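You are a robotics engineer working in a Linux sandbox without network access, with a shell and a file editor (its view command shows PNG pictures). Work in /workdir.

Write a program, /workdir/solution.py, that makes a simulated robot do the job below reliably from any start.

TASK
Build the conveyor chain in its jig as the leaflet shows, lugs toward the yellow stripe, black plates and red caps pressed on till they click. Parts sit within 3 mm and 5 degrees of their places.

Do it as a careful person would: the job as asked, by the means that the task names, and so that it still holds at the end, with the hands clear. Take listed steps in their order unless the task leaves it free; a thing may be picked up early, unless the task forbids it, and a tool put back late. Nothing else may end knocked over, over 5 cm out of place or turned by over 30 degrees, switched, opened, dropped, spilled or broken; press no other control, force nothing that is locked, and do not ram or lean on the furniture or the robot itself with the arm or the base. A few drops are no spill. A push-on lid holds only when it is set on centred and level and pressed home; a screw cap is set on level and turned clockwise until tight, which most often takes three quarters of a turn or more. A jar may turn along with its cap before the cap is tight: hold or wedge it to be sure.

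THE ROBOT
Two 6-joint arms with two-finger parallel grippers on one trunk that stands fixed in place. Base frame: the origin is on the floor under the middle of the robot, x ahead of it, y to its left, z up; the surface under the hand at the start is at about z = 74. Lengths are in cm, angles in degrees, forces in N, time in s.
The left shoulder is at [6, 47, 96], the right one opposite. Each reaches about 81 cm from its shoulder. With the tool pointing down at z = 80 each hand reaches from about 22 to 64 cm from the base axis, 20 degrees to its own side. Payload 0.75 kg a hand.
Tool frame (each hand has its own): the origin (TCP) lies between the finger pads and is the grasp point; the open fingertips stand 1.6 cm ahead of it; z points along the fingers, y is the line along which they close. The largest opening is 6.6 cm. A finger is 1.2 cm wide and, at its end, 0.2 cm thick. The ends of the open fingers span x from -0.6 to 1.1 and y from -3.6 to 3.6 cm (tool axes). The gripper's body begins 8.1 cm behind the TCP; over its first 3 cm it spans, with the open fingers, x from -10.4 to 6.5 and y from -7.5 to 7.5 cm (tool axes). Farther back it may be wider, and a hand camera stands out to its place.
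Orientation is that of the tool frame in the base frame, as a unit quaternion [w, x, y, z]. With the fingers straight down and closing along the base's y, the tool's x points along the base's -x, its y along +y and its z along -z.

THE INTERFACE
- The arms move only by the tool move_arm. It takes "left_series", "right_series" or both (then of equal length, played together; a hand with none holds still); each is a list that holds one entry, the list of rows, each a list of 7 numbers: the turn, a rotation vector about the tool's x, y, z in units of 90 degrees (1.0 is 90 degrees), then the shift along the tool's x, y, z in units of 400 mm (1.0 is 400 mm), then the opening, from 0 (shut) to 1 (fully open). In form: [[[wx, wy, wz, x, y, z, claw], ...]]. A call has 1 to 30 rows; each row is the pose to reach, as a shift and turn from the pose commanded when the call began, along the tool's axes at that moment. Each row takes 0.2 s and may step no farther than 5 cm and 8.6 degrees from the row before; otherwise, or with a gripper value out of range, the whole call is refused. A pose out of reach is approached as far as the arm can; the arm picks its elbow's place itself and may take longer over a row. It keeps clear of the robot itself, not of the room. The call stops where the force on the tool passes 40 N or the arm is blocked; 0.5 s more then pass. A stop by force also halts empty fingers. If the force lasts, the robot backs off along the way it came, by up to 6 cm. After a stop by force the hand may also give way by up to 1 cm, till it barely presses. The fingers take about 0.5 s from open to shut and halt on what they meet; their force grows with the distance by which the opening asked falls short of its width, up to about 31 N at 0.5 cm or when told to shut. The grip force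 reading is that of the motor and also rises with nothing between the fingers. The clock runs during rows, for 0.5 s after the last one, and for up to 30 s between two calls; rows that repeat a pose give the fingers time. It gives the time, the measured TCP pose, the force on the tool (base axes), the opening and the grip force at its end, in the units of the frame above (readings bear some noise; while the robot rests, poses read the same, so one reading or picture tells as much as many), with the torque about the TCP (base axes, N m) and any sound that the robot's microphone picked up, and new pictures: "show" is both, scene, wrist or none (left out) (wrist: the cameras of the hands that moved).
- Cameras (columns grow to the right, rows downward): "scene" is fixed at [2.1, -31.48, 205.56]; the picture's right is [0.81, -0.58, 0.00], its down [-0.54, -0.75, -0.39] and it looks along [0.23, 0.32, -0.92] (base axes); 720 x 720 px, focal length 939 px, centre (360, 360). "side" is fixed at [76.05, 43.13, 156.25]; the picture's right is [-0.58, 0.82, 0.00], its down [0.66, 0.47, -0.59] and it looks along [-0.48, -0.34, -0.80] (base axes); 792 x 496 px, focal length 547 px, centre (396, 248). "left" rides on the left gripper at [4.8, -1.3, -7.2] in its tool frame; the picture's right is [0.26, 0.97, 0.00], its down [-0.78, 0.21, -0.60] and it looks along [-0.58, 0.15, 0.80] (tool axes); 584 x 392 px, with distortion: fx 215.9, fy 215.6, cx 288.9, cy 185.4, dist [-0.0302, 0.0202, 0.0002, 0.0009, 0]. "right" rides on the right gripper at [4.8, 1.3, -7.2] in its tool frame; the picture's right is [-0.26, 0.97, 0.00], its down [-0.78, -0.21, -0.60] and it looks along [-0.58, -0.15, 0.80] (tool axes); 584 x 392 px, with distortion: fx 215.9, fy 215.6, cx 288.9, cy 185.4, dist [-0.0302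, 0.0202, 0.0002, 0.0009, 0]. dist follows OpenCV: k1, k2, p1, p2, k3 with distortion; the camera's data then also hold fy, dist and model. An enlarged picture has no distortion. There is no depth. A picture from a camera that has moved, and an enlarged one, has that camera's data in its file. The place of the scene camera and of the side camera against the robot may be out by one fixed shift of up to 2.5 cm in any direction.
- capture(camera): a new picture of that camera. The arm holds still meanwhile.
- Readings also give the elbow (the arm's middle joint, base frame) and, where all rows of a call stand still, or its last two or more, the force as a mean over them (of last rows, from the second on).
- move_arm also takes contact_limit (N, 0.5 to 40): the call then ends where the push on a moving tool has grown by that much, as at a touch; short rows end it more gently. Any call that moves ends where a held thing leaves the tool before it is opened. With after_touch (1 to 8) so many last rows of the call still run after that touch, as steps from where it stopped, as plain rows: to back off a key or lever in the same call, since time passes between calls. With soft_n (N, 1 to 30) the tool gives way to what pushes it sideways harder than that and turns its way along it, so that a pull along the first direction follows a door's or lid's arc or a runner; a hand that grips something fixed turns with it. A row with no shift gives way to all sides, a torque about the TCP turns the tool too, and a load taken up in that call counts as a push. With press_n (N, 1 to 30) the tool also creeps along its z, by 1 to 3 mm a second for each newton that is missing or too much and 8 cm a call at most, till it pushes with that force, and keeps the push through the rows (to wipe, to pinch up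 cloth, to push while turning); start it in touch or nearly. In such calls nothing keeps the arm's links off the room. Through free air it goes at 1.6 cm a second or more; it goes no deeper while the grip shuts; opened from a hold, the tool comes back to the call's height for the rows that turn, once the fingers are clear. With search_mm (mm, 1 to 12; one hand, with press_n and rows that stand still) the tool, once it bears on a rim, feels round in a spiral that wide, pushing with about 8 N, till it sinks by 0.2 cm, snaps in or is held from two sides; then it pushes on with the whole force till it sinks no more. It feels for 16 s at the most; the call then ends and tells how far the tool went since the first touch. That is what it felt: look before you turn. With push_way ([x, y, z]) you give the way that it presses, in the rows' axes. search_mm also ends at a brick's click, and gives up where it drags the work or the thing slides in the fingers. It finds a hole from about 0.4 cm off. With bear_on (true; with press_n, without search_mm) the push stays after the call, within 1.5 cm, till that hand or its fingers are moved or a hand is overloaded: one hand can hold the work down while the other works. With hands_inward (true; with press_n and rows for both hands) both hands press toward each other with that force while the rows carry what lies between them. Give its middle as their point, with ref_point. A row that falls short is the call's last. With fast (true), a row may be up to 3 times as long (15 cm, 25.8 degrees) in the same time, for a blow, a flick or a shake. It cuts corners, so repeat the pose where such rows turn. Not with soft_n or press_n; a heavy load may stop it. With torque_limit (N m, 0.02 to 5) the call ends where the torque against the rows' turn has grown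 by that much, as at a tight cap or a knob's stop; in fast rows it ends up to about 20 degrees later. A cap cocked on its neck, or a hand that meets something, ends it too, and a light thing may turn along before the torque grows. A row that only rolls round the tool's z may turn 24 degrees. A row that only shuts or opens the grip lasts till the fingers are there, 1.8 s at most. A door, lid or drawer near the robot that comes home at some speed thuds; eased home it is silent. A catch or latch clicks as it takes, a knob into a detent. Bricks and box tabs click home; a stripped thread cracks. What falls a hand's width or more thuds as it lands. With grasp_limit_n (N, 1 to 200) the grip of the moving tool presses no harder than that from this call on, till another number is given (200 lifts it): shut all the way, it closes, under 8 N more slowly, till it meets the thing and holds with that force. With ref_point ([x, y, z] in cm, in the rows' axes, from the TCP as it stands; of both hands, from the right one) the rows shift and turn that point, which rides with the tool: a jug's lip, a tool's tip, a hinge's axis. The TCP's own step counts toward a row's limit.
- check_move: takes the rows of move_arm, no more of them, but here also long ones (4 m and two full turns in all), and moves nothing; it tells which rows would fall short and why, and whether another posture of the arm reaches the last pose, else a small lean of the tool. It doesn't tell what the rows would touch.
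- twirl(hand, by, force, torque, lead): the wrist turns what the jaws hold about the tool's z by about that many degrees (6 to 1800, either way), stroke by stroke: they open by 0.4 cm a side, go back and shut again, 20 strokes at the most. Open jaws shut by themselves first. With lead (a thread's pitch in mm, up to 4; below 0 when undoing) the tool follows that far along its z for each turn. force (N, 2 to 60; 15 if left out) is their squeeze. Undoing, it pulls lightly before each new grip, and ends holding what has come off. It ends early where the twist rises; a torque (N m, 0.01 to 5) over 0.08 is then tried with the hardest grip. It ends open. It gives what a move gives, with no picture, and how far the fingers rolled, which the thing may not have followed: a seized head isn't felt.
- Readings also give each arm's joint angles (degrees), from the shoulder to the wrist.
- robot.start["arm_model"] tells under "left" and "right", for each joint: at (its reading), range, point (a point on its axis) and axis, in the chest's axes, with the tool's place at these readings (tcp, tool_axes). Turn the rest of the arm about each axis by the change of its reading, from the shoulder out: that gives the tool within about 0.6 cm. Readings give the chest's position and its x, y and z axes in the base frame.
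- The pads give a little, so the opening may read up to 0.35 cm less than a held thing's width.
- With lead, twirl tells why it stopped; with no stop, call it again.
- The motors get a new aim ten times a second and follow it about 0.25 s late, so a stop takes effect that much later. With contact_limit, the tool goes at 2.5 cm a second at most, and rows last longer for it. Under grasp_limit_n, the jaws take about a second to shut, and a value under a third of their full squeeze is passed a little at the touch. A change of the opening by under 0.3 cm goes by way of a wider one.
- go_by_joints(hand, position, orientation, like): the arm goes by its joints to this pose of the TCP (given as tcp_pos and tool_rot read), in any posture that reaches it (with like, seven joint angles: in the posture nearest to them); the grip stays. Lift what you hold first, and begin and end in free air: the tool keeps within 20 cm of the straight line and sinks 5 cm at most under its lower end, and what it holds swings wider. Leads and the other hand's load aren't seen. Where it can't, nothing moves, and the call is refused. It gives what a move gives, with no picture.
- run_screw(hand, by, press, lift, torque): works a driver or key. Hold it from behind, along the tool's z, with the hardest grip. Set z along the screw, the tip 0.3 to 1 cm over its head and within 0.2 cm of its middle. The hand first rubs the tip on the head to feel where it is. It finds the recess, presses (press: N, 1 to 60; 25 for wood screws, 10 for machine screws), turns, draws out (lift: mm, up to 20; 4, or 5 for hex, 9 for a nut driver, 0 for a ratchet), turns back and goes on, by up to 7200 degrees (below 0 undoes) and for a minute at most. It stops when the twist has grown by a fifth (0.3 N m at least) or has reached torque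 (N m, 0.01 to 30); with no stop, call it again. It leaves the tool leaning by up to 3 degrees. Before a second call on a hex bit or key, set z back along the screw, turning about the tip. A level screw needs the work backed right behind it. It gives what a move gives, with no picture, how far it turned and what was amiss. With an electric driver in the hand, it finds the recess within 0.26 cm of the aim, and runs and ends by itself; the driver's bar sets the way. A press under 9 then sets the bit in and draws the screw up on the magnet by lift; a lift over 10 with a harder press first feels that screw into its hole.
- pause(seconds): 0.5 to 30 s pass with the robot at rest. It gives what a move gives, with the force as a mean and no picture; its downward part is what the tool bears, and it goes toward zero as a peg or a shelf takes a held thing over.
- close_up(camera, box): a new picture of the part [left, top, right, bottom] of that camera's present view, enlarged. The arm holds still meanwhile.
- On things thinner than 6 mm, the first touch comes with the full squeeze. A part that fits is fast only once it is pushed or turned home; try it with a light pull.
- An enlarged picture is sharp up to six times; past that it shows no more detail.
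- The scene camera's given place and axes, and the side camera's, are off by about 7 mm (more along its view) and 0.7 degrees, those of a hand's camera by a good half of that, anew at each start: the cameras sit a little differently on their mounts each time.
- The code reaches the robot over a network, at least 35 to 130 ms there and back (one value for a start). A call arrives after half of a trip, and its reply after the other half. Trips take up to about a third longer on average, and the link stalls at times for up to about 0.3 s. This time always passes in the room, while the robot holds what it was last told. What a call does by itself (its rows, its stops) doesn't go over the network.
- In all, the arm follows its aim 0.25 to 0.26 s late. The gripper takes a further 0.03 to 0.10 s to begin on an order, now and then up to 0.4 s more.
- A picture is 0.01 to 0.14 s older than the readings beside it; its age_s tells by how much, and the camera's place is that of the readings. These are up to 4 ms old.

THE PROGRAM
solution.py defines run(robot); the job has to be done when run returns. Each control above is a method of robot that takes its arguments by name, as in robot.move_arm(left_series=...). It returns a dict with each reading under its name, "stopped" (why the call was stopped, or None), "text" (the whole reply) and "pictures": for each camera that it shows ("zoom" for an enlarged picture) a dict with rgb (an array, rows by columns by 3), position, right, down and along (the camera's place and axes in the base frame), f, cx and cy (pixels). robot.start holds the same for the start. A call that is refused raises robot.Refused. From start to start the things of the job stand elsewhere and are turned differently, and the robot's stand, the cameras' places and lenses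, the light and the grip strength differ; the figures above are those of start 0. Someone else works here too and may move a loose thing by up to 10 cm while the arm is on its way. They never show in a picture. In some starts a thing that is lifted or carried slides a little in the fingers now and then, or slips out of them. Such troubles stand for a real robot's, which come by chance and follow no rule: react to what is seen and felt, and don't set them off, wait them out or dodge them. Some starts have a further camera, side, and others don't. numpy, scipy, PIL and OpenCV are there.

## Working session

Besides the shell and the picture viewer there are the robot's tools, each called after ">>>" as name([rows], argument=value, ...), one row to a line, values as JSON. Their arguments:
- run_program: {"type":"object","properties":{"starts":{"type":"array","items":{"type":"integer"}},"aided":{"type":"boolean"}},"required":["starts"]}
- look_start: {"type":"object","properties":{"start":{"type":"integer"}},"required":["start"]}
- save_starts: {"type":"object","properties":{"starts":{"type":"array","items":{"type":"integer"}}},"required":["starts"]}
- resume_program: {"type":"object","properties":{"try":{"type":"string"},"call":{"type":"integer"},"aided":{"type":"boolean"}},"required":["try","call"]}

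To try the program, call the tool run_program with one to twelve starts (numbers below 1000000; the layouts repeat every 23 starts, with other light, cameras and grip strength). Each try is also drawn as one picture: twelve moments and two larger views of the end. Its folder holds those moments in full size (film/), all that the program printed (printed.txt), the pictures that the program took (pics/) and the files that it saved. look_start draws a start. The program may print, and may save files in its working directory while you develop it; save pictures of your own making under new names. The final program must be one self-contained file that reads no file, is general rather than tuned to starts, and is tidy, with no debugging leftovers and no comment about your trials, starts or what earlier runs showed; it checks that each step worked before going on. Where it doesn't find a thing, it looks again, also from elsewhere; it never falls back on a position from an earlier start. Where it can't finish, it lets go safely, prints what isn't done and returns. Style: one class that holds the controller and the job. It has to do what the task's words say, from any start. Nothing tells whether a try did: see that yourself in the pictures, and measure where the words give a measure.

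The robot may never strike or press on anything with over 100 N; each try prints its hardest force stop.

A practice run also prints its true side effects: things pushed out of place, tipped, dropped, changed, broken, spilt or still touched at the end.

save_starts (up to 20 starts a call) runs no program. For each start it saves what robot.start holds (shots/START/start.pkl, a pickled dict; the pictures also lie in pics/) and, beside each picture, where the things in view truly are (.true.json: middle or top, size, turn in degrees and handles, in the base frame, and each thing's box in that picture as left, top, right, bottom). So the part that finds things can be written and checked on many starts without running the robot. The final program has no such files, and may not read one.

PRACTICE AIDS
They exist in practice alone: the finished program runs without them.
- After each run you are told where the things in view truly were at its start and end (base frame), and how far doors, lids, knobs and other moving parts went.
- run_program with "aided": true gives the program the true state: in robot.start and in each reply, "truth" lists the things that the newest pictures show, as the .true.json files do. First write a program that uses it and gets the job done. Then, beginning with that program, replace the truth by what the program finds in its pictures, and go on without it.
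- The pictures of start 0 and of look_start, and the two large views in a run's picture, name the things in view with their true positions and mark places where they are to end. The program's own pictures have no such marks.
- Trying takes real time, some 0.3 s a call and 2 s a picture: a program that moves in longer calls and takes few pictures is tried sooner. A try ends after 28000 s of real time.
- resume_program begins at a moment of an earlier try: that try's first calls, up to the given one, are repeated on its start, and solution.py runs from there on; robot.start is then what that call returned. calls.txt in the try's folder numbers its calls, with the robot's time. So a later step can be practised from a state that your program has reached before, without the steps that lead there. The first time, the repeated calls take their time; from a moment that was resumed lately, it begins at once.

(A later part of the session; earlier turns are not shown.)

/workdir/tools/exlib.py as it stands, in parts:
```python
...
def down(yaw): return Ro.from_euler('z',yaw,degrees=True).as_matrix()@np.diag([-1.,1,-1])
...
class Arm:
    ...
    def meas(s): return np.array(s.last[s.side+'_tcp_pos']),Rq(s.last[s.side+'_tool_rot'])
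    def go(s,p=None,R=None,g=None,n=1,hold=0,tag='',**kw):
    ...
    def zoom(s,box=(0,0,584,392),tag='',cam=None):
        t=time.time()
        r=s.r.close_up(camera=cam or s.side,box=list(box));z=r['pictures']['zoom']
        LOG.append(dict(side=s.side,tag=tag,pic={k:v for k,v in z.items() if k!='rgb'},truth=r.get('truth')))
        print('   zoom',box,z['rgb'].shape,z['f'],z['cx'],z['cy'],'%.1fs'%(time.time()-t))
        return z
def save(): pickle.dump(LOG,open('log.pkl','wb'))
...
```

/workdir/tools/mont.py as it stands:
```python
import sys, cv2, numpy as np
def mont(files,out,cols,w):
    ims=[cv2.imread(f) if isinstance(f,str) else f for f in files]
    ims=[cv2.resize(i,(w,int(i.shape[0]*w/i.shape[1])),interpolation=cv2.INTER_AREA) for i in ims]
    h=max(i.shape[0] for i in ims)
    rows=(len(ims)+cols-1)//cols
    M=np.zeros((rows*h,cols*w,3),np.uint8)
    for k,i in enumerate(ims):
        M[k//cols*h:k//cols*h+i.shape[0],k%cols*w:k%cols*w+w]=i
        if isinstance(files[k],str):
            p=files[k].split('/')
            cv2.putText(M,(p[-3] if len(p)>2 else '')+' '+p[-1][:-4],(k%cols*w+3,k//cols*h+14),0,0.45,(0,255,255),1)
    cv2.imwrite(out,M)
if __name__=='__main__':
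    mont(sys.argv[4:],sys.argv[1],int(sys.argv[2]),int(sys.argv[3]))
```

>>> run_program(starts=[0])

```text
start 0: the program ran to its end; ended at 75 s after 90 calls; force stops 0; side effects: none; picture: runs/003_start0/film.png
truly, at the start (base frame, cm): pin link middle [53.6, 12.6, 76.1], turned -33.0 degrees; lug plate middle [35.9, -24.3, 76.4], turned -100.0 degrees; pin link middle [25.2, 14.3, 76.1], turned 56.0 degrees; lug plate middle [43.3, -25.7, 76.4], turned -103.0 degrees; bush link middle [31.3, 41.1, 75.2], turned -93.0 degrees; bush link middle [30.5, 30.4, 75.2], turned -94.0 degrees; bush link middle [24.2, 37.9, 75.2], turned -80.0 degrees; white chain roller middle [34.1, -13.8, 74.8], turned -100.0 degrees; white chain roller middle [49.0, 19.1, 74.8], turned -102.0 degrees; white chain roller middle [30.9, -8.3, 74.8], turned 50.0 degrees; white chain roller middle [35.5, 17.4, 74.8], turned 45.0 degrees; white chain roller middle [52.6, -28.6, 74.8], turned -93.0 degrees; white chain roller middle [26.2, -2.1, 74.8], turned 130.0 degrees; red pin cap middle [30.3, 5.8, 74.6], turned -44.0 degrees; red pin cap middle [53.8, -23.7, 74.6], turned -129.0 degrees; red pin cap middle [24.8, -36.3, 74.6], turned -121.0 degrees
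truly, at the end (base frame, cm): pin link middle [53.6, 12.6, 76.1], turned -33.0 degrees; lug plate middle [35.9, -24.3, 76.4], turned -100.0 degrees; pin link middle [25.2, 14.3, 76.1], turned 56.0 degrees; lug plate middle [43.3, -25.7, 76.4], turned -103.0 degrees; bush link middle [31.3, 41.1, 75.2], turned -93.0 degrees; bush link middle [30.5, 30.4, 75.2], turned -94.0 degrees; bush link middle [24.2, 37.9, 75.2], turned -80.0 degrees; white chain roller middle [34.1, -13.8, 74.8], turned -100.0 degrees; white chain roller middle [49.0, 19.1, 74.8], turned -102.0 degrees; white chain roller middle [30.9, -8.3, 74.8], turned 50.0 degrees; white chain roller middle [35.5, 17.4, 74.8], turned 45.0 degrees; white chain roller middle [52.6, -28.6, 74.8], turned -93.0 degrees; white chain roller middle [26.2, -2.1, 74.8], turned 130.0 degrees; red pin cap middle [30.3, 5.8, 74.6], turned -44.0 degrees; red pin cap middle [53.8, -23.7, 74.6], turned -129.0 degrees; red pin cap middle [24.8, -36.3, 74.6], turned -121.0 degrees
 84.8] err [-0.1   0.09 -1.  ] [1.01 0.4  0.1 ] F [-1.4, -0.3, -2.4] w 6.61 None 0.4s
step l cmd [42.   8.  84.7] err [-0.08  0.11 -0.88] [0.85 0.41 0.1 ] F [1.0, 0.0, -2.3] w 6.61 None 0.8s
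step l cmd [42.   8.  84.6] err [-0.08  0.1  -0.77] [0.85 0.41 0.1 ] F [2.4, -2.9, -1.1] w 6.61 None 0.4s
step l cmd [42.   8.  84.5] err [-0.06  0.09 -0.66] [0.92 0.33 0.1 ] F [1.9, -2.8, -0.7] w 6.61 None 0.4s
step l cmd [42.   8.  84.4] err [-0.04  0.07 -0.55] [0.76 0.34 0.1 ] F [2.5, -1.9, 0.0] w 6.61 None 0.4s
step l cmd [42.   8.  84.3] err [-0.02  0.03 -0.45] [0.76 0.34 0.1 ] F [0.5, -1.1, -1.5] w 6.61 None 0.5s
step l cmd [42.   8.  84.2] err [ 0.02 -0.03 -0.33] [0.5  0.12 0.18] F [4.4, -3.7, 0.4] w 6.61 None 0.3s
step l cmd [42.   8.  84.1] err [ 0.05 -0.06 -0.24] [0.41 0.05 0.18] F [2.9, -4.0, 0.4] w 6.61 None 0.4s
step l cmd [42.  8. 84.] err [ 0.06 -0.07 -0.15] [ 0.4  -0.12  0.02] F [1.8, -2.9, 1.4] w 6.61 None 0.7s
step l cmd [42.   8.  83.9] err [ 0.09 -0.09 -0.08] [ 0.31 -0.19  0.02] F [0.7, -1.3, 1.2] w 6.61 None 0.5s
step l cmd [42.   8.  83.8] err [ 0.08 -0.08  0.01] [ 0.31 -0.19  0.02] F [1.5, -1.8, 1.7] w 6.61 None 0.5s
step l cmd [42.   8.  83.7] err [ 0.1 -0.1  0.1] [ 0.31 -0.19  0.02] F [0.2, -0.8, 2.3] w 6.61 None 0.6s
step l cmd [42.   8.  83.6] err [ 0.14 -0.14  0.15] [ 0.22 -0.26  0.02] F [1.2, -1.7, 1.4] w 6.61 None 0.6s
step l cmd [42.   8.  83.7] err [ 0.13 -0.13  0.04] [ 0.22 -0.26  0.02] F [0.5, -1.5, 0.6] w 6.61 None 0.6s
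step l cmd [42.   8.  83.8] err [ 0.13 -0.12 -0.07] [ 0.22 -0.26  0.02] F [0.7, -0.1, 1.4] w 6.61 None 0.6s
step l cmd [42.   8.  83.9] err [ 0.12 -0.12 -0.18] [ 0.22 -0.26  0.02] F [-0.1, -0.8, 0.7] w 6.61 None 0.7s
step l cmd [42.  8. 84.] err [ 0.1  -0.09 -0.28] [ 0.24 -0.1   0.02] F [0.0, 0.2, 0.1] w 6.61 None 0.5s
 l cmd [42.  8. 84.] err [ 0.06 -0.07 -0.28] [0.25 0.06 0.1 ] F [0.5, -0.8, -0.3] w 3.29 None 0.7s
   zoom (0, 0, 584, 392) (391, 584, 3) 213.0 290.1 185.2 0.6s
 l cmd [42.  8. 84.] err [-0.04  0.06 -0.24] [0.67 0.27 0.02] F [-3.9, 3.1, -0.2] w 2.42 None 0.8s
   zoom (0, 0, 584, 392) (391, 584, 3) 213.0 290.1 185.2 0.6s
 l cmd [42.  8. 84.] err [-0.03  0.04 -0.23] [0.51 0.28 0.02] F [-2.6, 1.9, -0.3] w 1.29 None 0.8s
   zoom (0, 0, 584, 392) (391, 584, 3) 213.0 290.1 185.2 0.8s
 l cmd [42.  8. 84.] err [-0.02  0.02 -0.23] [ 0.51  0.28 -0.14] F [0.3, -0.8, -0.3] w 0.0 None 0.9s
   zoom (0, 0, 584, 392) (391, 584, 3) 213.0 290.1 185.2 0.6s
   zoom (340, 220, 460, 340) (496, 792, 3) 2262.0 379.5 115.7 0.7s
```

```bash
cd /workdir; head -90 runs/003_start0/printed.txt | sed 's/w 6.61 None//; s/step l cmd//' ; ls runs/003_start0/pics/*.png; P=runs/003_start0/pics; python3 tools/mont.py tmp/a.jpg 3 584 $(ls $P/*.png | grep -v 000_ | grep -v scene | grep -v side)
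```

```text
 r cmd [ 25. -45. 105.] err [ 0.13  0.   -0.08] [ 0.69 -0.11  0.11] F [3.5, -0.3, 1.9]  1.8s
 l cmd [42.  8. 90.] err [0.13 0.22 0.1 ] [ 0.24 -0.1   0.76] F [-6.1, 6.2, -0.2]  2.7s
time_s: 6.3
left_tcp_pos: [42.13, 8.22, 90.1]
left_tool_rot: [-0.001, 0.762, 0.648, 0.002]
left_wrist_force: [-6.1, 6.2, -0.2]
left_moment: [-0.11, -0.1, 0.0]
left_grip_width: 6.61
left_grip_force: 0.1
left_joint angles: [47.1, 39.1, 0.0, 61.4, -0.2, 79.5, -52.2]
left_elbow: [22.0, 29.82, 115.51]
right_tcp_pos: [25.07, -45.02, 104.92]
right_tool_rot: [0.001, 0.0, 1.0, 0.009]
right_wrist_force: [3.3, 1.0, 0.9]
right_moment: [-0.03, -0.12, 0.0]
right_grip_width: 6.61
right_grip_force: 0.1
right_joint angles: [4.8, -32.1, 0.0, 121.5, 1.0, 90.4, 4.7]
right_elbow: [-4.89, -47.9, 124.57]
left joints allow a turn about the tool's z of: [120.0, -220.0]
chest position: [-0.02, 0.0, 96.01]
chest axes: [[1.0, 0.0, 0.0], [0.0, 1.0, 0.0], [0.0, 0.0, 1.0]]
hold l cmd [42.  8. 90.] err [0.13 0.15 0.08] [ 0.31 -0.19  0.51] F [-5.7, 5.7, -0.5]  0.9s
hold l cmd [42.  8. 90.] err [0.15 0.13 0.09] [ 0.31 -0.19  0.51] F [-4.6, 4.9, -0.4]  1.4s
   zoom (0, 0, 584, 392) (391, 584, 3) 213.0 290.1 185.2 0.6s
   zoom (192, 40, 392, 240) (391, 584, 3) 417.5 286.3 285.0 0.5s
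   zoom (100, 0, 480, 260) (391, 584, 3) 320.7 291.0 279.1 0.5s
 l cmd [42.  8. 84.] err [ 0.33 -0.15  0.5 ] [ 0.05 -0.41  0.34] F [0.7, -1.2, 1.8]  1.9s
   zoom (0, 0, 584, 392) (391, 584, 3) 213.0 290.1 185.2 0.6s
 [42.1  8.  84. ] err [ 0.26 -0.15  0.42] [ 0.05 -0.41  0.34] F [0.7, -0.7, 2.3]  0.5s
 [42.2  8.  84. ] err [ 0.12 -0.12  0.24] [ 0.13 -0.34  0.43] F [-2.1, 2.9, 1.2]  0.5s
 [42.3  8.  84. ] err [ 0.02 -0.11  0.19] [ 0.22 -0.26  0.18] F [-3.3, 4.5, 1.1]  0.5s
 [42.4  8.  84. ] err [-0.09 -0.1   0.11] [ 0.31 -0.19  0.18] F [-5.5, 6.4, 0.5]  0.5s
 [42.5  8.  84. ] err [-0.08 -0.06  0.11] [ 0.31 -0.19  0.18] F [-6.4, 5.7, -0.2]  0.5s
 [42.6  8.  84. ] err [-0.1  -0.11  0.17] [ 0.31 -0.19  0.18] F [-5.5, 6.5, 1.3]  0.4s
 [42.7  8.  84. ] err [-0.07 -0.09  0.1 ] [ 0.31 -0.19  0.18] F [-5.7, 5.9, 0.6]  0.5s
 [42.8  8.  84. ] err [-0.03 -0.05  0.08] [ 0.31 -0.19  0.18] F [-7.1, 5.6, 0.1]  0.8s
 [42.7  8.  84. ] err [ 0.08 -0.06  0.08] [ 0.31 -0.19  0.18] F [-2.7, 2.7, 0.7]  0.5s
 [42.6  8.  84. ] err [ 0.18 -0.06  0.07] [ 0.31 -0.19  0.18] F [0.3, -2.2, 1.4]  0.6s
 [42.5  8.  84. ] err [ 0.24 -0.02 -0.03] [ 0.4  -0.12  0.18] F [3.2, -3.1, 1.6]  0.4s
 [42.4  8.  84. ] err [ 0.25  0.07 -0.19] [ 0.48 -0.04  0.18] F [3.6, -4.2, 1.1]  0.5s
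 [42.3  8.  84. ] err [ 0.24  0.18 -0.38] [0.59 0.19 0.18] F [4.2, -4.5, -0.1]  0.5s
 [42.2  8.  84. ] err [ 0.2   0.21 -0.53] [0.76 0.34 0.18] F [5.7, -4.9, -0.2]  0.5s
 [42.1  8.  84. ] err [ 0.25  0.16 -0.54] [0.76 0.34 0.18] F [4.4, -5.9, 0.6]  0.7s
 [42.  8. 84.] err [ 0.18  0.18 -0.7 ] [0.92 0.33 0.18] F [5.3, -5.6, -1.4]  0.5s
 [41.9  8.  84. ] err [ 0.21  0.16 -0.73] [1.01 0.4  0.18] F [6.1, -5.4, -0.1]  0.5s
 [41.8  8.  84. ] err [ 0.11  0.22 -1.01] [1.11 0.63 0.18] F [6.6, -6.7, -1.8]  0.5s
 [41.7  8.  84. ] err [ 0.03  0.26 -1.17] [1.2  0.71 0.18] F [6.6, -8.1, -1.9]  0.5s
 [41.6  8.  84. ] err [ 0.12  0.26 -1.16] [1.2  0.71 0.18] F [6.4, -6.5, -1.9]  0.5s
 [41.7  8.  84. ] err [ 0.02  0.27 -1.14] [1.2  0.71 0.18] F [6.6, -7.1, -1.8]  0.5s
 [41.8  8.  84. ] err [-0.08  0.26 -1.13] [1.2  0.71 0.18] F [1.9, -1.8, -1.8]  0.7s
 [41.9  8.  84. ] err [-0.16  0.26 -1.08] [1.2  0.71 0.18] F [-1.5, 2.7, -2.5]  0.5s
 [42.  8. 84.] err [-0.25  0.25 -1.05] [1.27 0.62 0.18] F [-1.4, 0.6, -2.9]  0.5s
 [42.   8.1 84. ] err [-0.23  0.13 -1.01] [1.27 0.62 0.18] F [-0.4, 0.2, -2.6]  0.5s
 [42.   8.2 84. ] err [-0.2   0.04 -0.99] [1.11 0.63 0.18] F [2.8, -2.6, -2.2]  0.5s
 [42.   8.3 84. ] err [-0.13  0.01 -0.99] [1.11 0.63 0.18] F [5.7, -7.0, -1.7]  0.6s
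 [42.   8.4 84. ] err [-0.19 -0.03 -1.06] [1.27 0.62 0.18] F [6.6, -7.4, -1.2]  0.6s
 [42.   8.5 84. ] err [-0.14  0.   -1.18] [1.2  0.71 0.18] F [6.8, -8.0, -1.3]  1.0s
 [42.   8.6 84. ] err [-0.14 -0.06 -1.2 ] [1.2  0.71 0.18] F [6.3, -8.1, -1.7]  0.7s
 [42.   8.7 84. ] err [-0.17  0.07 -1.2 ] [1.2  0.71 0.18] F [7.2, -7.6, -1.9]  0.7s
 [42.   8.8 84. ] err [-0.17  0.01 -1.2 ] [1.2  0.71 0.18] F [6.6, -8.4, -2.4]  0.6s
 [42.   8.7 84. ] err [-0.14  0.1  -1.09] [1.27 0.62 0.18] F [2.7, -2.1, -1.8]  0.6s
 [42.   8.6 84. ] err [-0.13  0.19 -1.07] [1.27 0.62 0.18] F [2.3, -2.5, -2.0]  0.6s
 [42.   8.5 84. ] err [-0.1   0.27 -1.02] [1.11 0.63 0.18] F [-1.9, 1.3, -2.7]  0.6s
 [42.   8.4 84. ] err [-0.05  0.32 -0.87] [1.1  0.47 0.18] F [-3.0, 2.6, -1.7]  1.0s
 [42.   8.3 84. ] err [ 0.05  0.3  -0.68] [0.85 0.41 0.18] F [-3.4, 3.8, -1.9]  0.7s
 [42.   8.2 84. ] err [ 0.05  0.25 -0.52] [0.75 0.18 0.18] F [-4.0, 3.3, -1.1]  0.7s
 [42.   8.1 84. ] err [ 0.05  0.33 -0.47] [0.75 0.18 0.18] F [-3.2, 4.3, -1.2]  0.6s
 [42.  8. 84.] err [ 0.12  0.21 -0.23] [0.57 0.03 0.18] F [-4.4, 4.7, -0.5]  0.7s
 [42.   7.9 84. ] err [ 0.1   0.28 -0.19] [0.57 0.03 0.18] F [-4.6, 5.9, 0.0]  0.7s
 [42.   7.8 84. ] err [0.18 0.24 0.05] [ 0.4  -0.12  0.18] F [-5.2, 6.7, 0.1]  0.8s
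 [42.   7.7 84. ] err [0.21 0.25 0.05] [ 0.4  -0.12  0.18] F [-5.4, 6.1, 0.7]  1.0s
 [42.   7.6 84. ] err [0.12 0.14 0.11] [ 0.4  -0.12  0.02] F [-5.7, 5.9, 0.4]  0.6s
 [42.   7.7 84. ] err [0.13 0.04 0.11] [ 0.4  -0.12  0.02] F [-2.4, 2.4, -0.1]  0.6s
 [42.   7.8 84. ] err [ 0.13 -0.06  0.1 ] [ 0.4  -0.12  0.02] F [3.2, -1.4, 0.9]  0.6s
 [42.   7.9 84. ] err [ 0.12 -0.16  0.09] [ 0.4  -0.12  0.02] F [2.1, -2.4, 0.1]  0.6s
 [42.  8. 84.] err [ 0.04 -0.12 -0.19] [0.57 0.03 0.1 ] F [3.6, -4.0, 0.2]  0.6s
 [42.   8.  84.1] err [ 0.03 -0.11 -0.3 ] [0.57 0.03 0.1 ] F [1.9, -1.9, 1.0]  0.6s
 [42.   8.  84.2] err [ 0.   -0.09 -0.46] [0.66 0.11 0.1 ] F [3.4, -3.9, -0.7]  0.9s
 [42.   8.  84.3] err [ 0.   -0.08 -0.56] [0.66 0.11 0.1 ] F [2.9, -3.5, -1.6]  0.7s
 [42.   8.  84.4] err [ 0.02 -0.05 -0.66] [0.66 0.11 0.1 ] F [3.1, -3.9, -0.3]  0.5s
 [42.   8.  84.5] err [ 0.01 -0.01 -0.73] [0.66 0.11 0.1 ] F [2.6, -3.1, -1.5]  0.5s
 [42.   8.  84.6] err [-0.07  0.04 -0.83] [0.92 0.33 0.1 ] F [0.9, -0.7, -1.1]  0.5s
 [42.   8.  84.7] err [-0.06  0.04 -0.91] [0.92 0.33 0.1 ] F [3.2, -4.2, -1.6]  0.5s
 [42.   8.  84.8] err [-0.1   0.09 -1.  ] [1.01 0.4  0.1 ] F [-1.4, -0.3, -2.4]  0.4s
 [42.   8.  84.7] err [-0.08  0.11 -0.88] [0.85 0.41 0.1 ] F [1.0, 0.0, -2.3]  0.8s
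 [42.   8.  84.6] err [-0.08  0.1  -0.77] [0.85 0.41 0.1 ] F [2.4, -2.9, -1.1]  0.4s
 [42.   8.  84.5] err [-0.06  0.09 -0.66] [0.92 0.33 0.1 ] F [1.9, -2.8, -0.7]  0.4s
 [42.   8.  84.4] err [-0.04  0.07 -0.55] [0.76 0.34 0.1 ] F [2.5, -1.9, 0.0]  0.4s
 [42.   8.  84.3] err [-0.02  0.03 -0.45] [0.76 0.34 0.1 ] F [0.5, -1.1, -1.5]  0.5s
runs/003_start0/pics/000_left.png
runs/003_start0/pics/000_right.png
runs/003_start0/pics/000_scene.png
runs/003_start0/pics/000_side.png
runs/003_start0/pics/002_left.png
runs/003_start0/pics/006_zoom.png
runs/003_start0/pics/007_zoom.png
runs/003_start0/pics/008_zoom.png
runs/003_start0/pics/009_left.png
runs/003_start0/pics/009_scene.png
runs/003_start0/pics/010_zoom.png
runs/003_start0/pics/094_zoom.png
runs/003_start0/pics/096_zoom.png
runs/003_start0/pics/099_zoom.png
runs/003_start0/pics/101_zoom.png
runs/003_start0/pics/102_zoom.png
```

View /workdir/tmp/a.jpg

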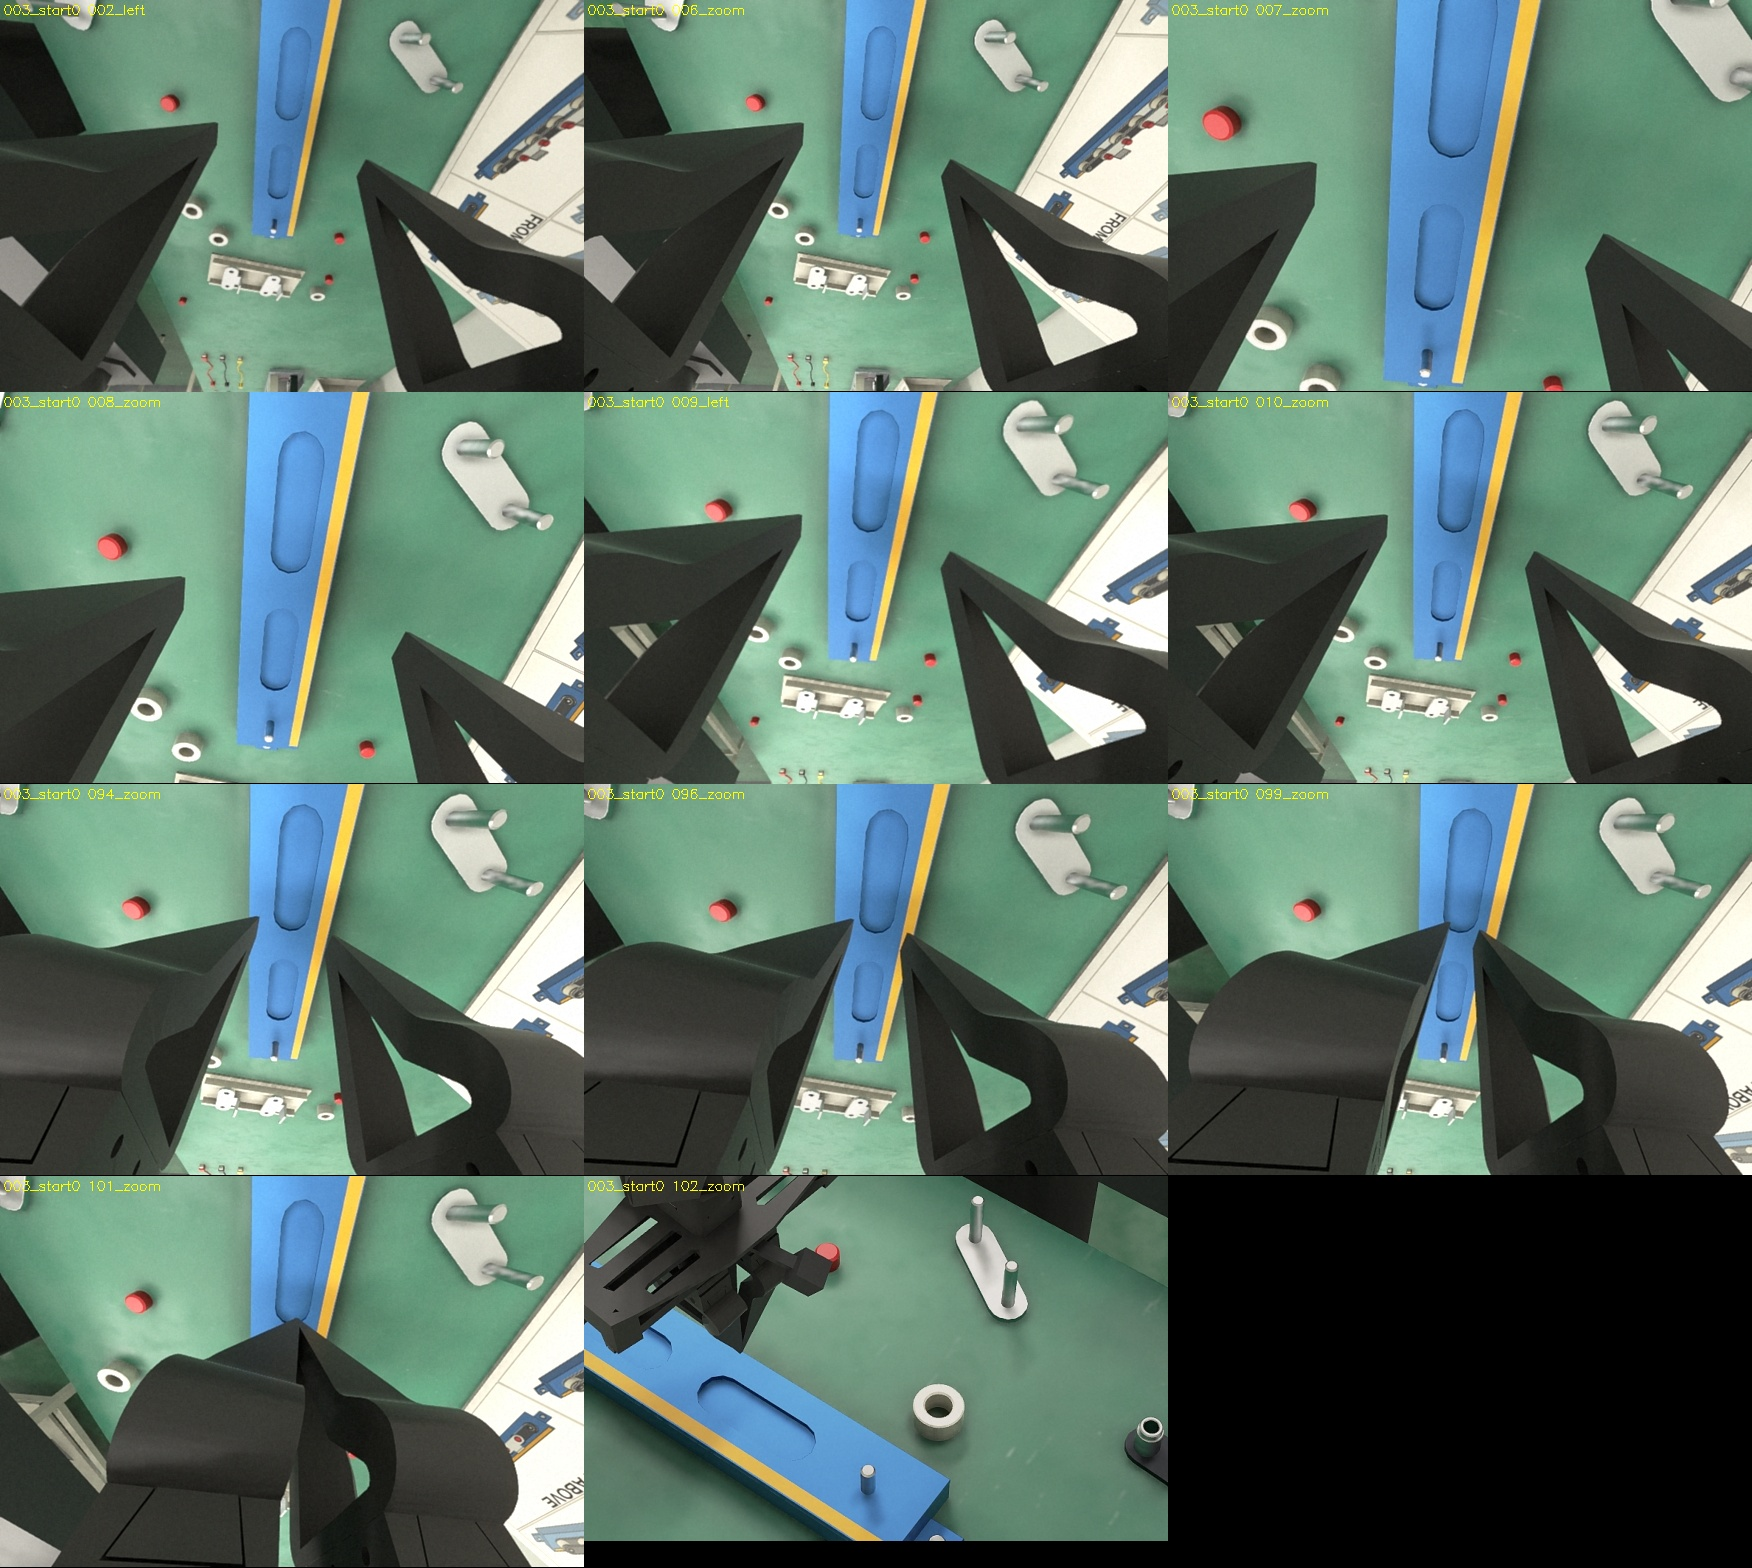

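```bash
cd /workdir; python3 -c "import matplotlib" ; python3 -c "import mujoco"; which gcc g++; cat > tools/kin.py <<'E'
import numpy as np, cv2
from scipy.spatial.transform import Rotation as Ro
np.set_printoptions(suppress=True,linewidth=200)
J=[0,1,3,4,5,6]
def Rq(q): return Ro.from_quat([q[1],q[2],q[3],q[0]]).as_matrix()
class Kin:
    def __init__(s,m,chest):
        s.at=np.array(m['at'])[J];s.pt=np.array(m['point'])[J]+chest;s.ax=np.array(m['axis'])[J];s.ax/=np.linalg.norm(s.ax,axis=1)[:,None]
        s.tcp=np.array(m['tcp'])+chest;s.R=Ro.from_matrix(np.array(m['tool_axes']).T).as_matrix()
    def fk(s,q,jac=False):
        R=np.eye(3);t=np.zeros(3);A=[];P=[]
        for a,p,d in zip(s.ax,s.pt,np.radians(q-s.at)):
            A.append(R@a);P.append(R@p+t)
            r=cv2.Rodrigues(a*d)[0];t=t+R@(p-r@p);R=R@r
        p=R@s.tcp+t
        if jac:
            A=np.array(A);return p,R@s.R,np.vstack([np.cross(A,p-np.array(P)).T,A.T])
        return p,R@s.R
    def ik(s,p,R,q):
        q=np.array(q,float)
        for i in range(8):
            a,B,Jm=s.fk(q,True)
            q+=np.degrees(np.linalg.solve(Jm,np.r_[p-a,Ro.from_matrix(R@B.T).as_rotvec()]))
        return q
def plot(series,w=900,h=220,title=''):
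    im=np.full((h,w,3),255,np.uint8);a=np.concatenate([np.ravel(s) for s in series]);lo,hi=np.nanmin(a),np.nanmax(a)+1e-6
    for s,c in zip(series,[(255,0,0),(0,0,255),(0,150,0),(0,0,0),(200,0,200),(0,150,200)]):
        pts=np.c_[np.linspace(5,w-5,len(s)),h-10-(np.array(s)-lo)/(hi-lo)*(h-20)].astype(np.int32)
        cv2.polylines(im,[pts],False,c,1,cv2.LINE_AA)
        for p in pts: cv2.circle(im,tuple(map(int,p)),2,c,-1)
    cv2.putText(im,'%s %.2f..%.2f'%(title,lo,hi),(5,14),0,0.5,(0,0,0));cv2.line(im,(0,h-1),(w,h-1),(0,0,0));return im
E
python3 - <<'E'
import sys;sys.path.insert(0,'tools')
from kin import *
import pickle
s=pickle.load(open('shots/0/start.pkl','rb'));K=Kin(s['arm_model']['left'],np.array(s['chest position']))
L=[l for l in pickle.load(open('runs/003_start0/log.pkl','rb')) if l['side']=='left' and 'r' in l]
C=[];M=[];Q=[]
for l in L:
    q=np.array(l['r']['left_joint angles'])[J];Q.append(q)
    C.append(K.ik(l['p'],l['R'],q));M.append(K.ik(np.array(l['r']['left_tcp_pos']),Rq(l['r']['left_tool_rot']),q))
C,M,Q=map(np.array,(C,M,Q))
print((M-Q).mean(0),(M-Q).std(0))
print((C-Q)[:4].round(2))
cv2.imwrite('tmp/a.png',np.vstack([np.hstack([plot([C[3:,j],M[3:,j],Q[3:,j]],700,160,'j%d'%j),plot([C[3:,j]-M[3:,j]],700,160,'c-m')]) for j in range(6)]))
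E
```

```text
[-0.01316275  0.03850243 -0.06410827 -0.0061506   0.04013192 -0.05083085] [0.0392021  0.05169727 0.08247584 0.05833968 0.09284819 0.06639095]
[[ 0.18  0.17 -0.13  0.17 -0.02 -0.56]
 [ 0.08  0.07  0.07  0.27 -0.22 -0.46]
 [ 0.08 -0.03  0.17  0.27 -0.22 -0.46]
 [ 0.08 -0.18  1.34  0.27 -0.94 -0.46]]Traceback (most recent call last):
  File "<string>", line 1, in <module>
    import matplotlib
ModuleNotFoundError: No module named 'matplotlib'
which: no gcc in (/usr/local/sbin:/usr/local/bin:/usr/sbin:/usr/bin:/sbin:/bin)
which: no g++ in (/usr/local/sbin:/usr/local/bin:/usr/sbin:/usr/bin:/sbin:/bin)
```

View /workdir/tmp/a.png

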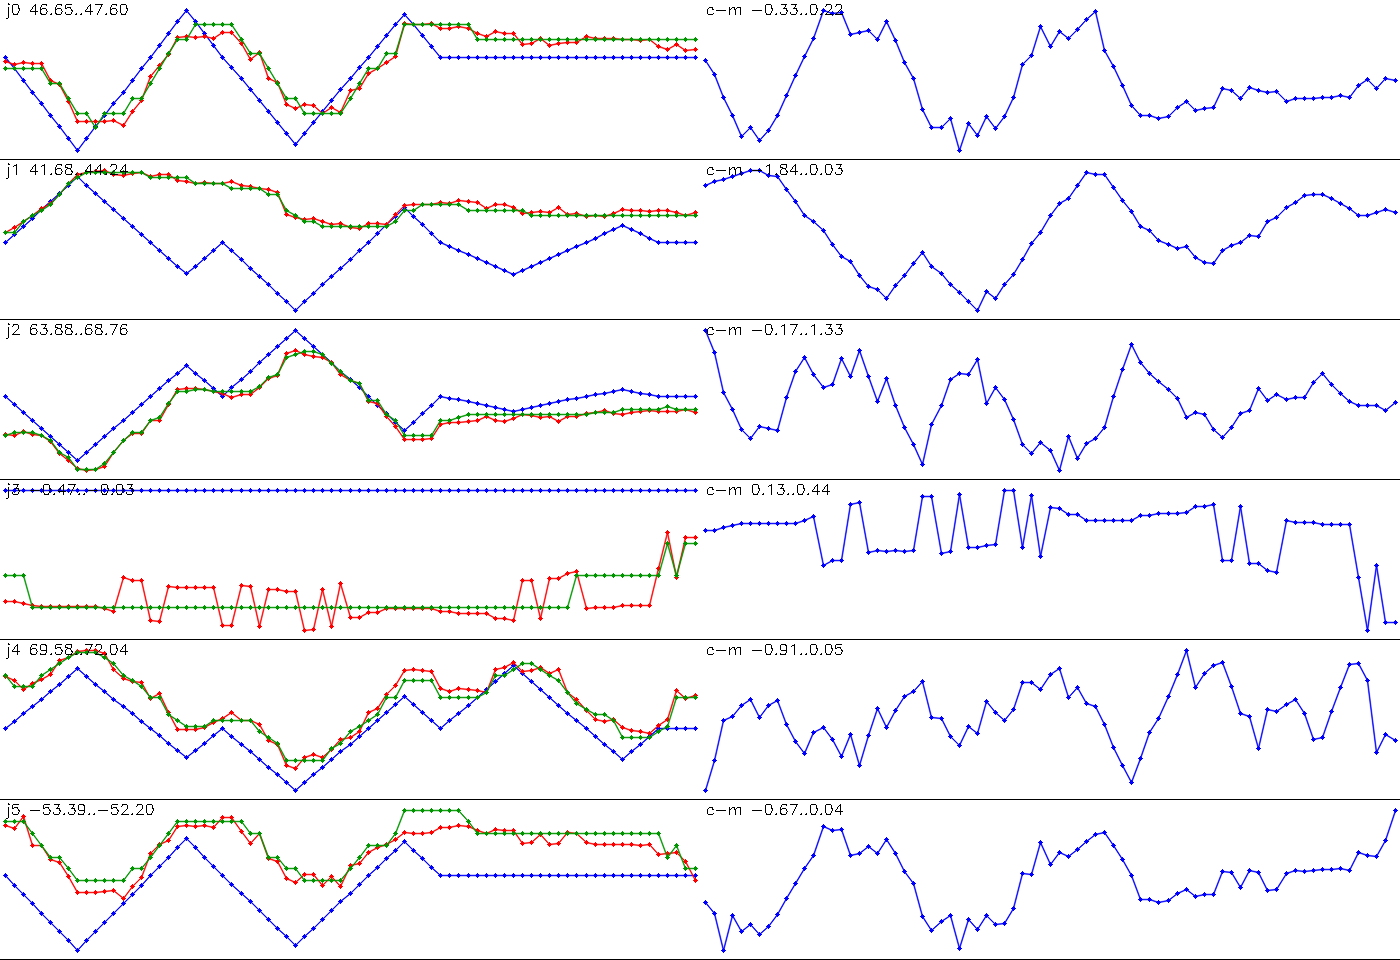

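```bash
cd /workdir; cat >> tools/exlib.py <<'E'
def campose(a):
    p,R=a.meas();sg=1 if a.side=='left' else -1
    C=np.array([[0.26*sg,0.97,0],[-0.78,0.21*sg,-0.6],[-0.58,0.15*sg,0.8]]).T
    return p+R@[4.8,-1.3*sg,-7.2],R@C
def box_of(a,P,m=15):
    c,R=campose(a);X=(np.array(P)-c)@R;X=X[X[:,2]>1];uv=X[:,:2]/X[:,2:]*215.9+[289,185]
    lo=np.maximum(uv.min(0)-m,0);hi=np.minimum(uv.max(0)+m,[584,392]);return [int(v) for v in (*lo,*hi)]
def cube(c,r,h=None):
    h=r if h is None else h
    return np.array(c)+np.array([[x,y,z] for x in(-r,r) for y in (-r,r) for z in (-h,h)])
E
cat tools/exlib.py - > solution.py <<'E'
def run(robot):
    L=Arm(robot,'left');R=Arm(robot,'right')
    R.go([25,-45,105],down(0))
    def view(a,c,yaw,r,h,tilt=0,dist=13,tag=''):
        Rt=down(yaw)@Ro.from_euler('y',-tilt,degrees=True).as_matrix()
        sg=1 if a.side=='left' else -1
        d=np.array([-0.3,0.1*sg,0.95]);d/=np.linalg.norm(d)
        p=np.array(c)-Rt@(np.array([4.8,-1.3*sg,-7.2])+d*dist)
        a.go([*a.p[:2],max(a.p[2],88)]);a.go([p[0],p[1],88],Rt);a.go(p,Rt,hold=2)
        a.zoom(box_of(a,cube(c,r,h),10),tag=tag)
    for yaw,t in((0,0),(-40,20)): view(L,[25.2,14.3,76],yaw,3.2,1.5,t,16,'pin')
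    for yaw,t in((0,0),(0,25),(-90,0)): view(L,[30.5,30.4,75.2],yaw,3,1,t,15,'bush')
    view(L,[30.7,32.9,75.4],0,1,1,25,15,'bushend')
    for yaw,t in((0,0),(0,25)): view(L,[35.5,17.4,74.8],yaw,1.3,.7,t,14,'roller')
    for yaw,t in((0,0),(0,25)): view(L,[30.3,5.8,74.6],yaw,.7,.5,t,13,'cap')
    view(L,[45,33,75.6],0,3,.5,0,15,'plate');view(L,[45,33,75.6],0,7,.5,15,22,'tray')
    L.go([30,20,90],down(-90))
    for g in (1,0.6,0.36,0.22):
        L.go(g=g,hold=3);L.zoom((170,90,430,300),tag='finger')
    L.go(g=1)
    jig=np.array([42.3,2.5,75]);ends=[jig+[3+a,17,0] for a in(-3,3)]+[jig-[3+a,17,0] for a in(-3,3)]
    rng=np.random.default_rng(0)
    for a,sg in((L,1),(R,-1)):
        if a is R:
            L.go([25,45,105],down(0))
            for yaw,t in((0,0),(0,25),(80,20)): view(R,[35.9,-24.3,76.4],yaw,3,1,t,15,'lug')
            R.go([30,-38,88],down(-40))
            for g in (1,0.6,0.36,0.22):
                R.go(g=g,hold=3);R.zoom((150,90,410,300),tag='finger')
            R.go(g=1)
        for k in range(26):
            p=np.array([rng.uniform(22,48),sg*rng.uniform(-8,42),rng.uniform(88,102)])
            d=jig-p;yaw=np.degrees(np.arctan2(d[1],d[0]))+rng.uniform(-10,10)
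            yaw=(yaw+sg*50+180)%360-180-sg*50;yaw=np.clip(yaw,-sg*50-130,-sg*50+130)
            tilt=np.clip(np.degrees(np.arctan2(np.hypot(d[0],d[1])+5,-d[2]+7))-25,0,25)*(k%2)
            Rt=down(yaw)@Ro.from_euler('y',-tilt,degrees=True).as_matrix()
            a.go((p+a.p)/2,down(-sg*50));a.go(p,Rt,hold=2)
            a.zoom(box_of(a,ends,25),tag='jig')
    R.go([25,-45,105],down(0))
    R.zoom((330,280,540,500),cam='scene',tag='jig');R.zoom((240,220,440,370),cam='side',tag='jig')
    R.zoom((400,40,720,400),cam='scene',tag='leaf');R.zoom((0,280,440,496),cam='side',tag='leaf')
    save()
E
```

```text
(no output)
```

>>> run_program(starts=[0])

```text
start 0: the program ran to its end; ended at 303 s after 243 calls; force stops 0; side effects: none; picture: runs/004_start0/film.png
truly, at the start (base frame, cm): pin link middle [53.6, 12.6, 76.1], turned -33.0 degrees; lug plate middle [35.9, -24.3, 76.4], turned -100.0 degrees; pin link middle [25.2, 14.3, 76.1], turned 56.0 degrees; lug plate middle [43.3, -25.7, 76.4], turned -103.0 degrees; bush link middle [31.3, 41.1, 75.2], turned -93.0 degrees; bush link middle [30.5, 30.4, 75.2], turned -94.0 degrees; bush link middle [24.2, 37.9, 75.2], turned -80.0 degrees; white chain roller middle [34.1, -13.8, 74.8], turned -100.0 degrees; white chain roller middle [49.0, 19.1, 74.8], turned -102.0 degrees; white chain roller middle [30.9, -8.3, 74.8], turned 50.0 degrees; white chain roller middle [35.5, 17.4, 74.8], turned 45.0 degrees; white chain roller middle [52.6, -28.6, 74.8], turned -93.0 degrees; white chain roller middle [26.2, -2.1, 74.8], turned 130.0 degrees; red pin cap middle [30.3, 5.8, 74.6], turned -44.0 degrees; red pin cap middle [53.8, -23.7, 74.6], turned -129.0 degrees; red pin cap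 middle [24.8, -36.3, 74.6], turned -121.0 degrees
truly, at the end (base frame, cm): pin link middle [53.6, 12.6, 76.1], turned -33.0 degrees; lug plate middle [35.9, -24.3, 76.4], turned -100.0 degrees; pin link middle [25.2, 14.3, 76.1], turned 56.0 degrees; lug plate middle [43.3, -25.7, 76.4], turned -103.0 degrees; bush link middle [31.3, 41.1, 75.2], turned -93.0 degrees; bush link middle [30.5, 30.4, 75.2], turned -94.0 degrees; bush link middle [24.2, 37.9, 75.2], turned -80.0 degrees; white chain roller middle [34.1, -13.8, 74.8], turned -100.0 degrees; white chain roller middle [49.0, 19.1, 74.8], turned -102.0 degrees; white chain roller middle [30.9, -8.3, 74.8], turned 50.0 degrees; white chain roller middle [35.5, 17.4, 74.8], turned 45.0 degrees; white chain roller middle [52.6, -28.6, 74.8], turned -93.0 degrees; white chain roller middle [26.2, -2.1, 74.8], turned 130.0 degrees; red pin cap middle [30.3, 5.8, 74.6], turned -44.0 degrees; red pin cap middle [53.8, -23.7, 74.6], turned -129.0 degrees; red pin cap middle [24.8, -36.3, 74.6], turned -121.0 degrees
24, 226, 383, 328] (391, 584, 3) 785.1 238.8 -140.8 0.6s
 r cmd [ 41.87 -22.14  95.47] err [-26.91   5.4   -1.39] [  0.06   2.11 -47.59] F [-1.6, -3.2, -0.8] w 6.61 None 1.3s
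 r cmd [44.38 -4.36 89.98] err [-14.82  -2.03  -1.61] [  0.29   2.41 -48.27] F [-3.6, -5.1, -0.3] w 6.61 None 1.7s
   zoom [94, 42, 357, 293] (391, 584, 3) 332.6 391.1 223.7 0.6s
 r cmd [42.48 -2.35 91.76] err [-12.4   -1.42  -1.63] [  0.11   2.27 -48.05] F [-3.1, -6.6, -1.1] w 6.61 None 2.0s
 r cmd [40.58 -0.35 93.54] err [-10.2   -0.58  -1.54] [ -0.09   2.49 -48.34] F [-3.7, -7.6, -1.8] w 6.61 None 1.0s
   zoom [141, 111, 450, 246] (391, 584, 3) 403.6 280.0 208.8 0.6s
 r cmd [ 38.59 -10.63  92.13] err [-17.18   4.38  -2.03] [ -0.57   2.34 -47.7 ] F [2.9, 6.7, -1.3] w 6.61 None 1.1s
 r cmd [ 36.6  -20.92  90.72] err [-24.25   9.38  -1.45] [ -0.29   2.04 -48.25] F [-0.1, 4.6, -1.9] w 6.61 None 1.2s
   zoom [196, 160, 403, 238] (391, 584, 3) 605.0 262.2 157.1 0.6s
 r cmd [36.1  -8.68 96.23] err [-14.84   5.26  -1.36] [  0.27   2.21 -47.82] F [-1.9, -6.0, -1.3] w 6.61 None 0.9s
 r cmd [ 35.61   3.55 101.75] err [-6.94  0.5  -2.91] [ -0.66   2.39 -39.25] F [1.4, 2.0, -0.7] w 6.61 None 1.5s
   zoom [257, 0, 534, 234] (391, 584, 3) 356.7 116.0 310.4 0.6s
 r cmd [ 28.89 -13.54 101.72] err [-16.14   8.69  -2.5 ] [ -0.42   2.   -39.9 ] F [1.2, 6.9, 0.7] w 6.61 None 1.6s
 r cmd [ 22.17 -30.63 101.7 ] err [-25.52  16.87  -1.91] [  0.33   1.82 -39.23] F [-2.2, 5.2, -0.8] w 6.61 None 1.3s
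   zoom [228, 156, 391, 221] (391, 584, 3) 770.2 218.0 184.6 0.6s
 r cmd [ 26.24 -16.    99.56] err [-16.9   10.59  -1.77] [  0.78   1.65 -39.44] F [-1.3, -4.7, -1.3] w 6.61 None 1.3s
 r cmd [30.31 -1.38 97.42] err [-8.76  4.85 -1.98] [  0.25   2.14 -39.24] F [-2.3, -7.8, -1.2] w 6.61 None 1.2s
   zoom [246, 97, 527, 266] (391, 584, 3) 446.8 89.3 203.8 0.6s
 r cmd [ 33.67 -11.74  99.44] err [-16.11   5.31  -2.81] [ -0.52   2.21 -40.01] F [2.1, 7.0, 0.5] w 6.61 None 1.0s
 r cmd [ 37.02 -22.11 101.47] err [-23.47   5.45  -2.41] [  0.03   2.05 -39.63] F [0.9, 3.9, 1.4] w 6.61 None 1.1s
   zoom [226, 135, 413, 231] (391, 584, 3) 670.1 196.1 203.3 0.6s
 r cmd [ 25. -45. 105.] err [-34.74  18.03  -1.97] [  0.94   1.05 -39.41] F [0.9, -1.9, -2.4] w 6.61 None 1.5s
   zoom (330, 280, 540, 500) (720, 720, 3) 3073.2 114.5 261.8 1.0s
   zoom (240, 220, 440, 370) (496, 792, 3) 1809.6 581.2 92.6 0.6s
   zoom (400, 40, 720, 400) (720, 720, 3) 1878.1 0.0 640.0 0.7s
   zoom (0, 280, 440, 496) (496, 792, 3) 985.1 712.8 49.6 0.7s
```

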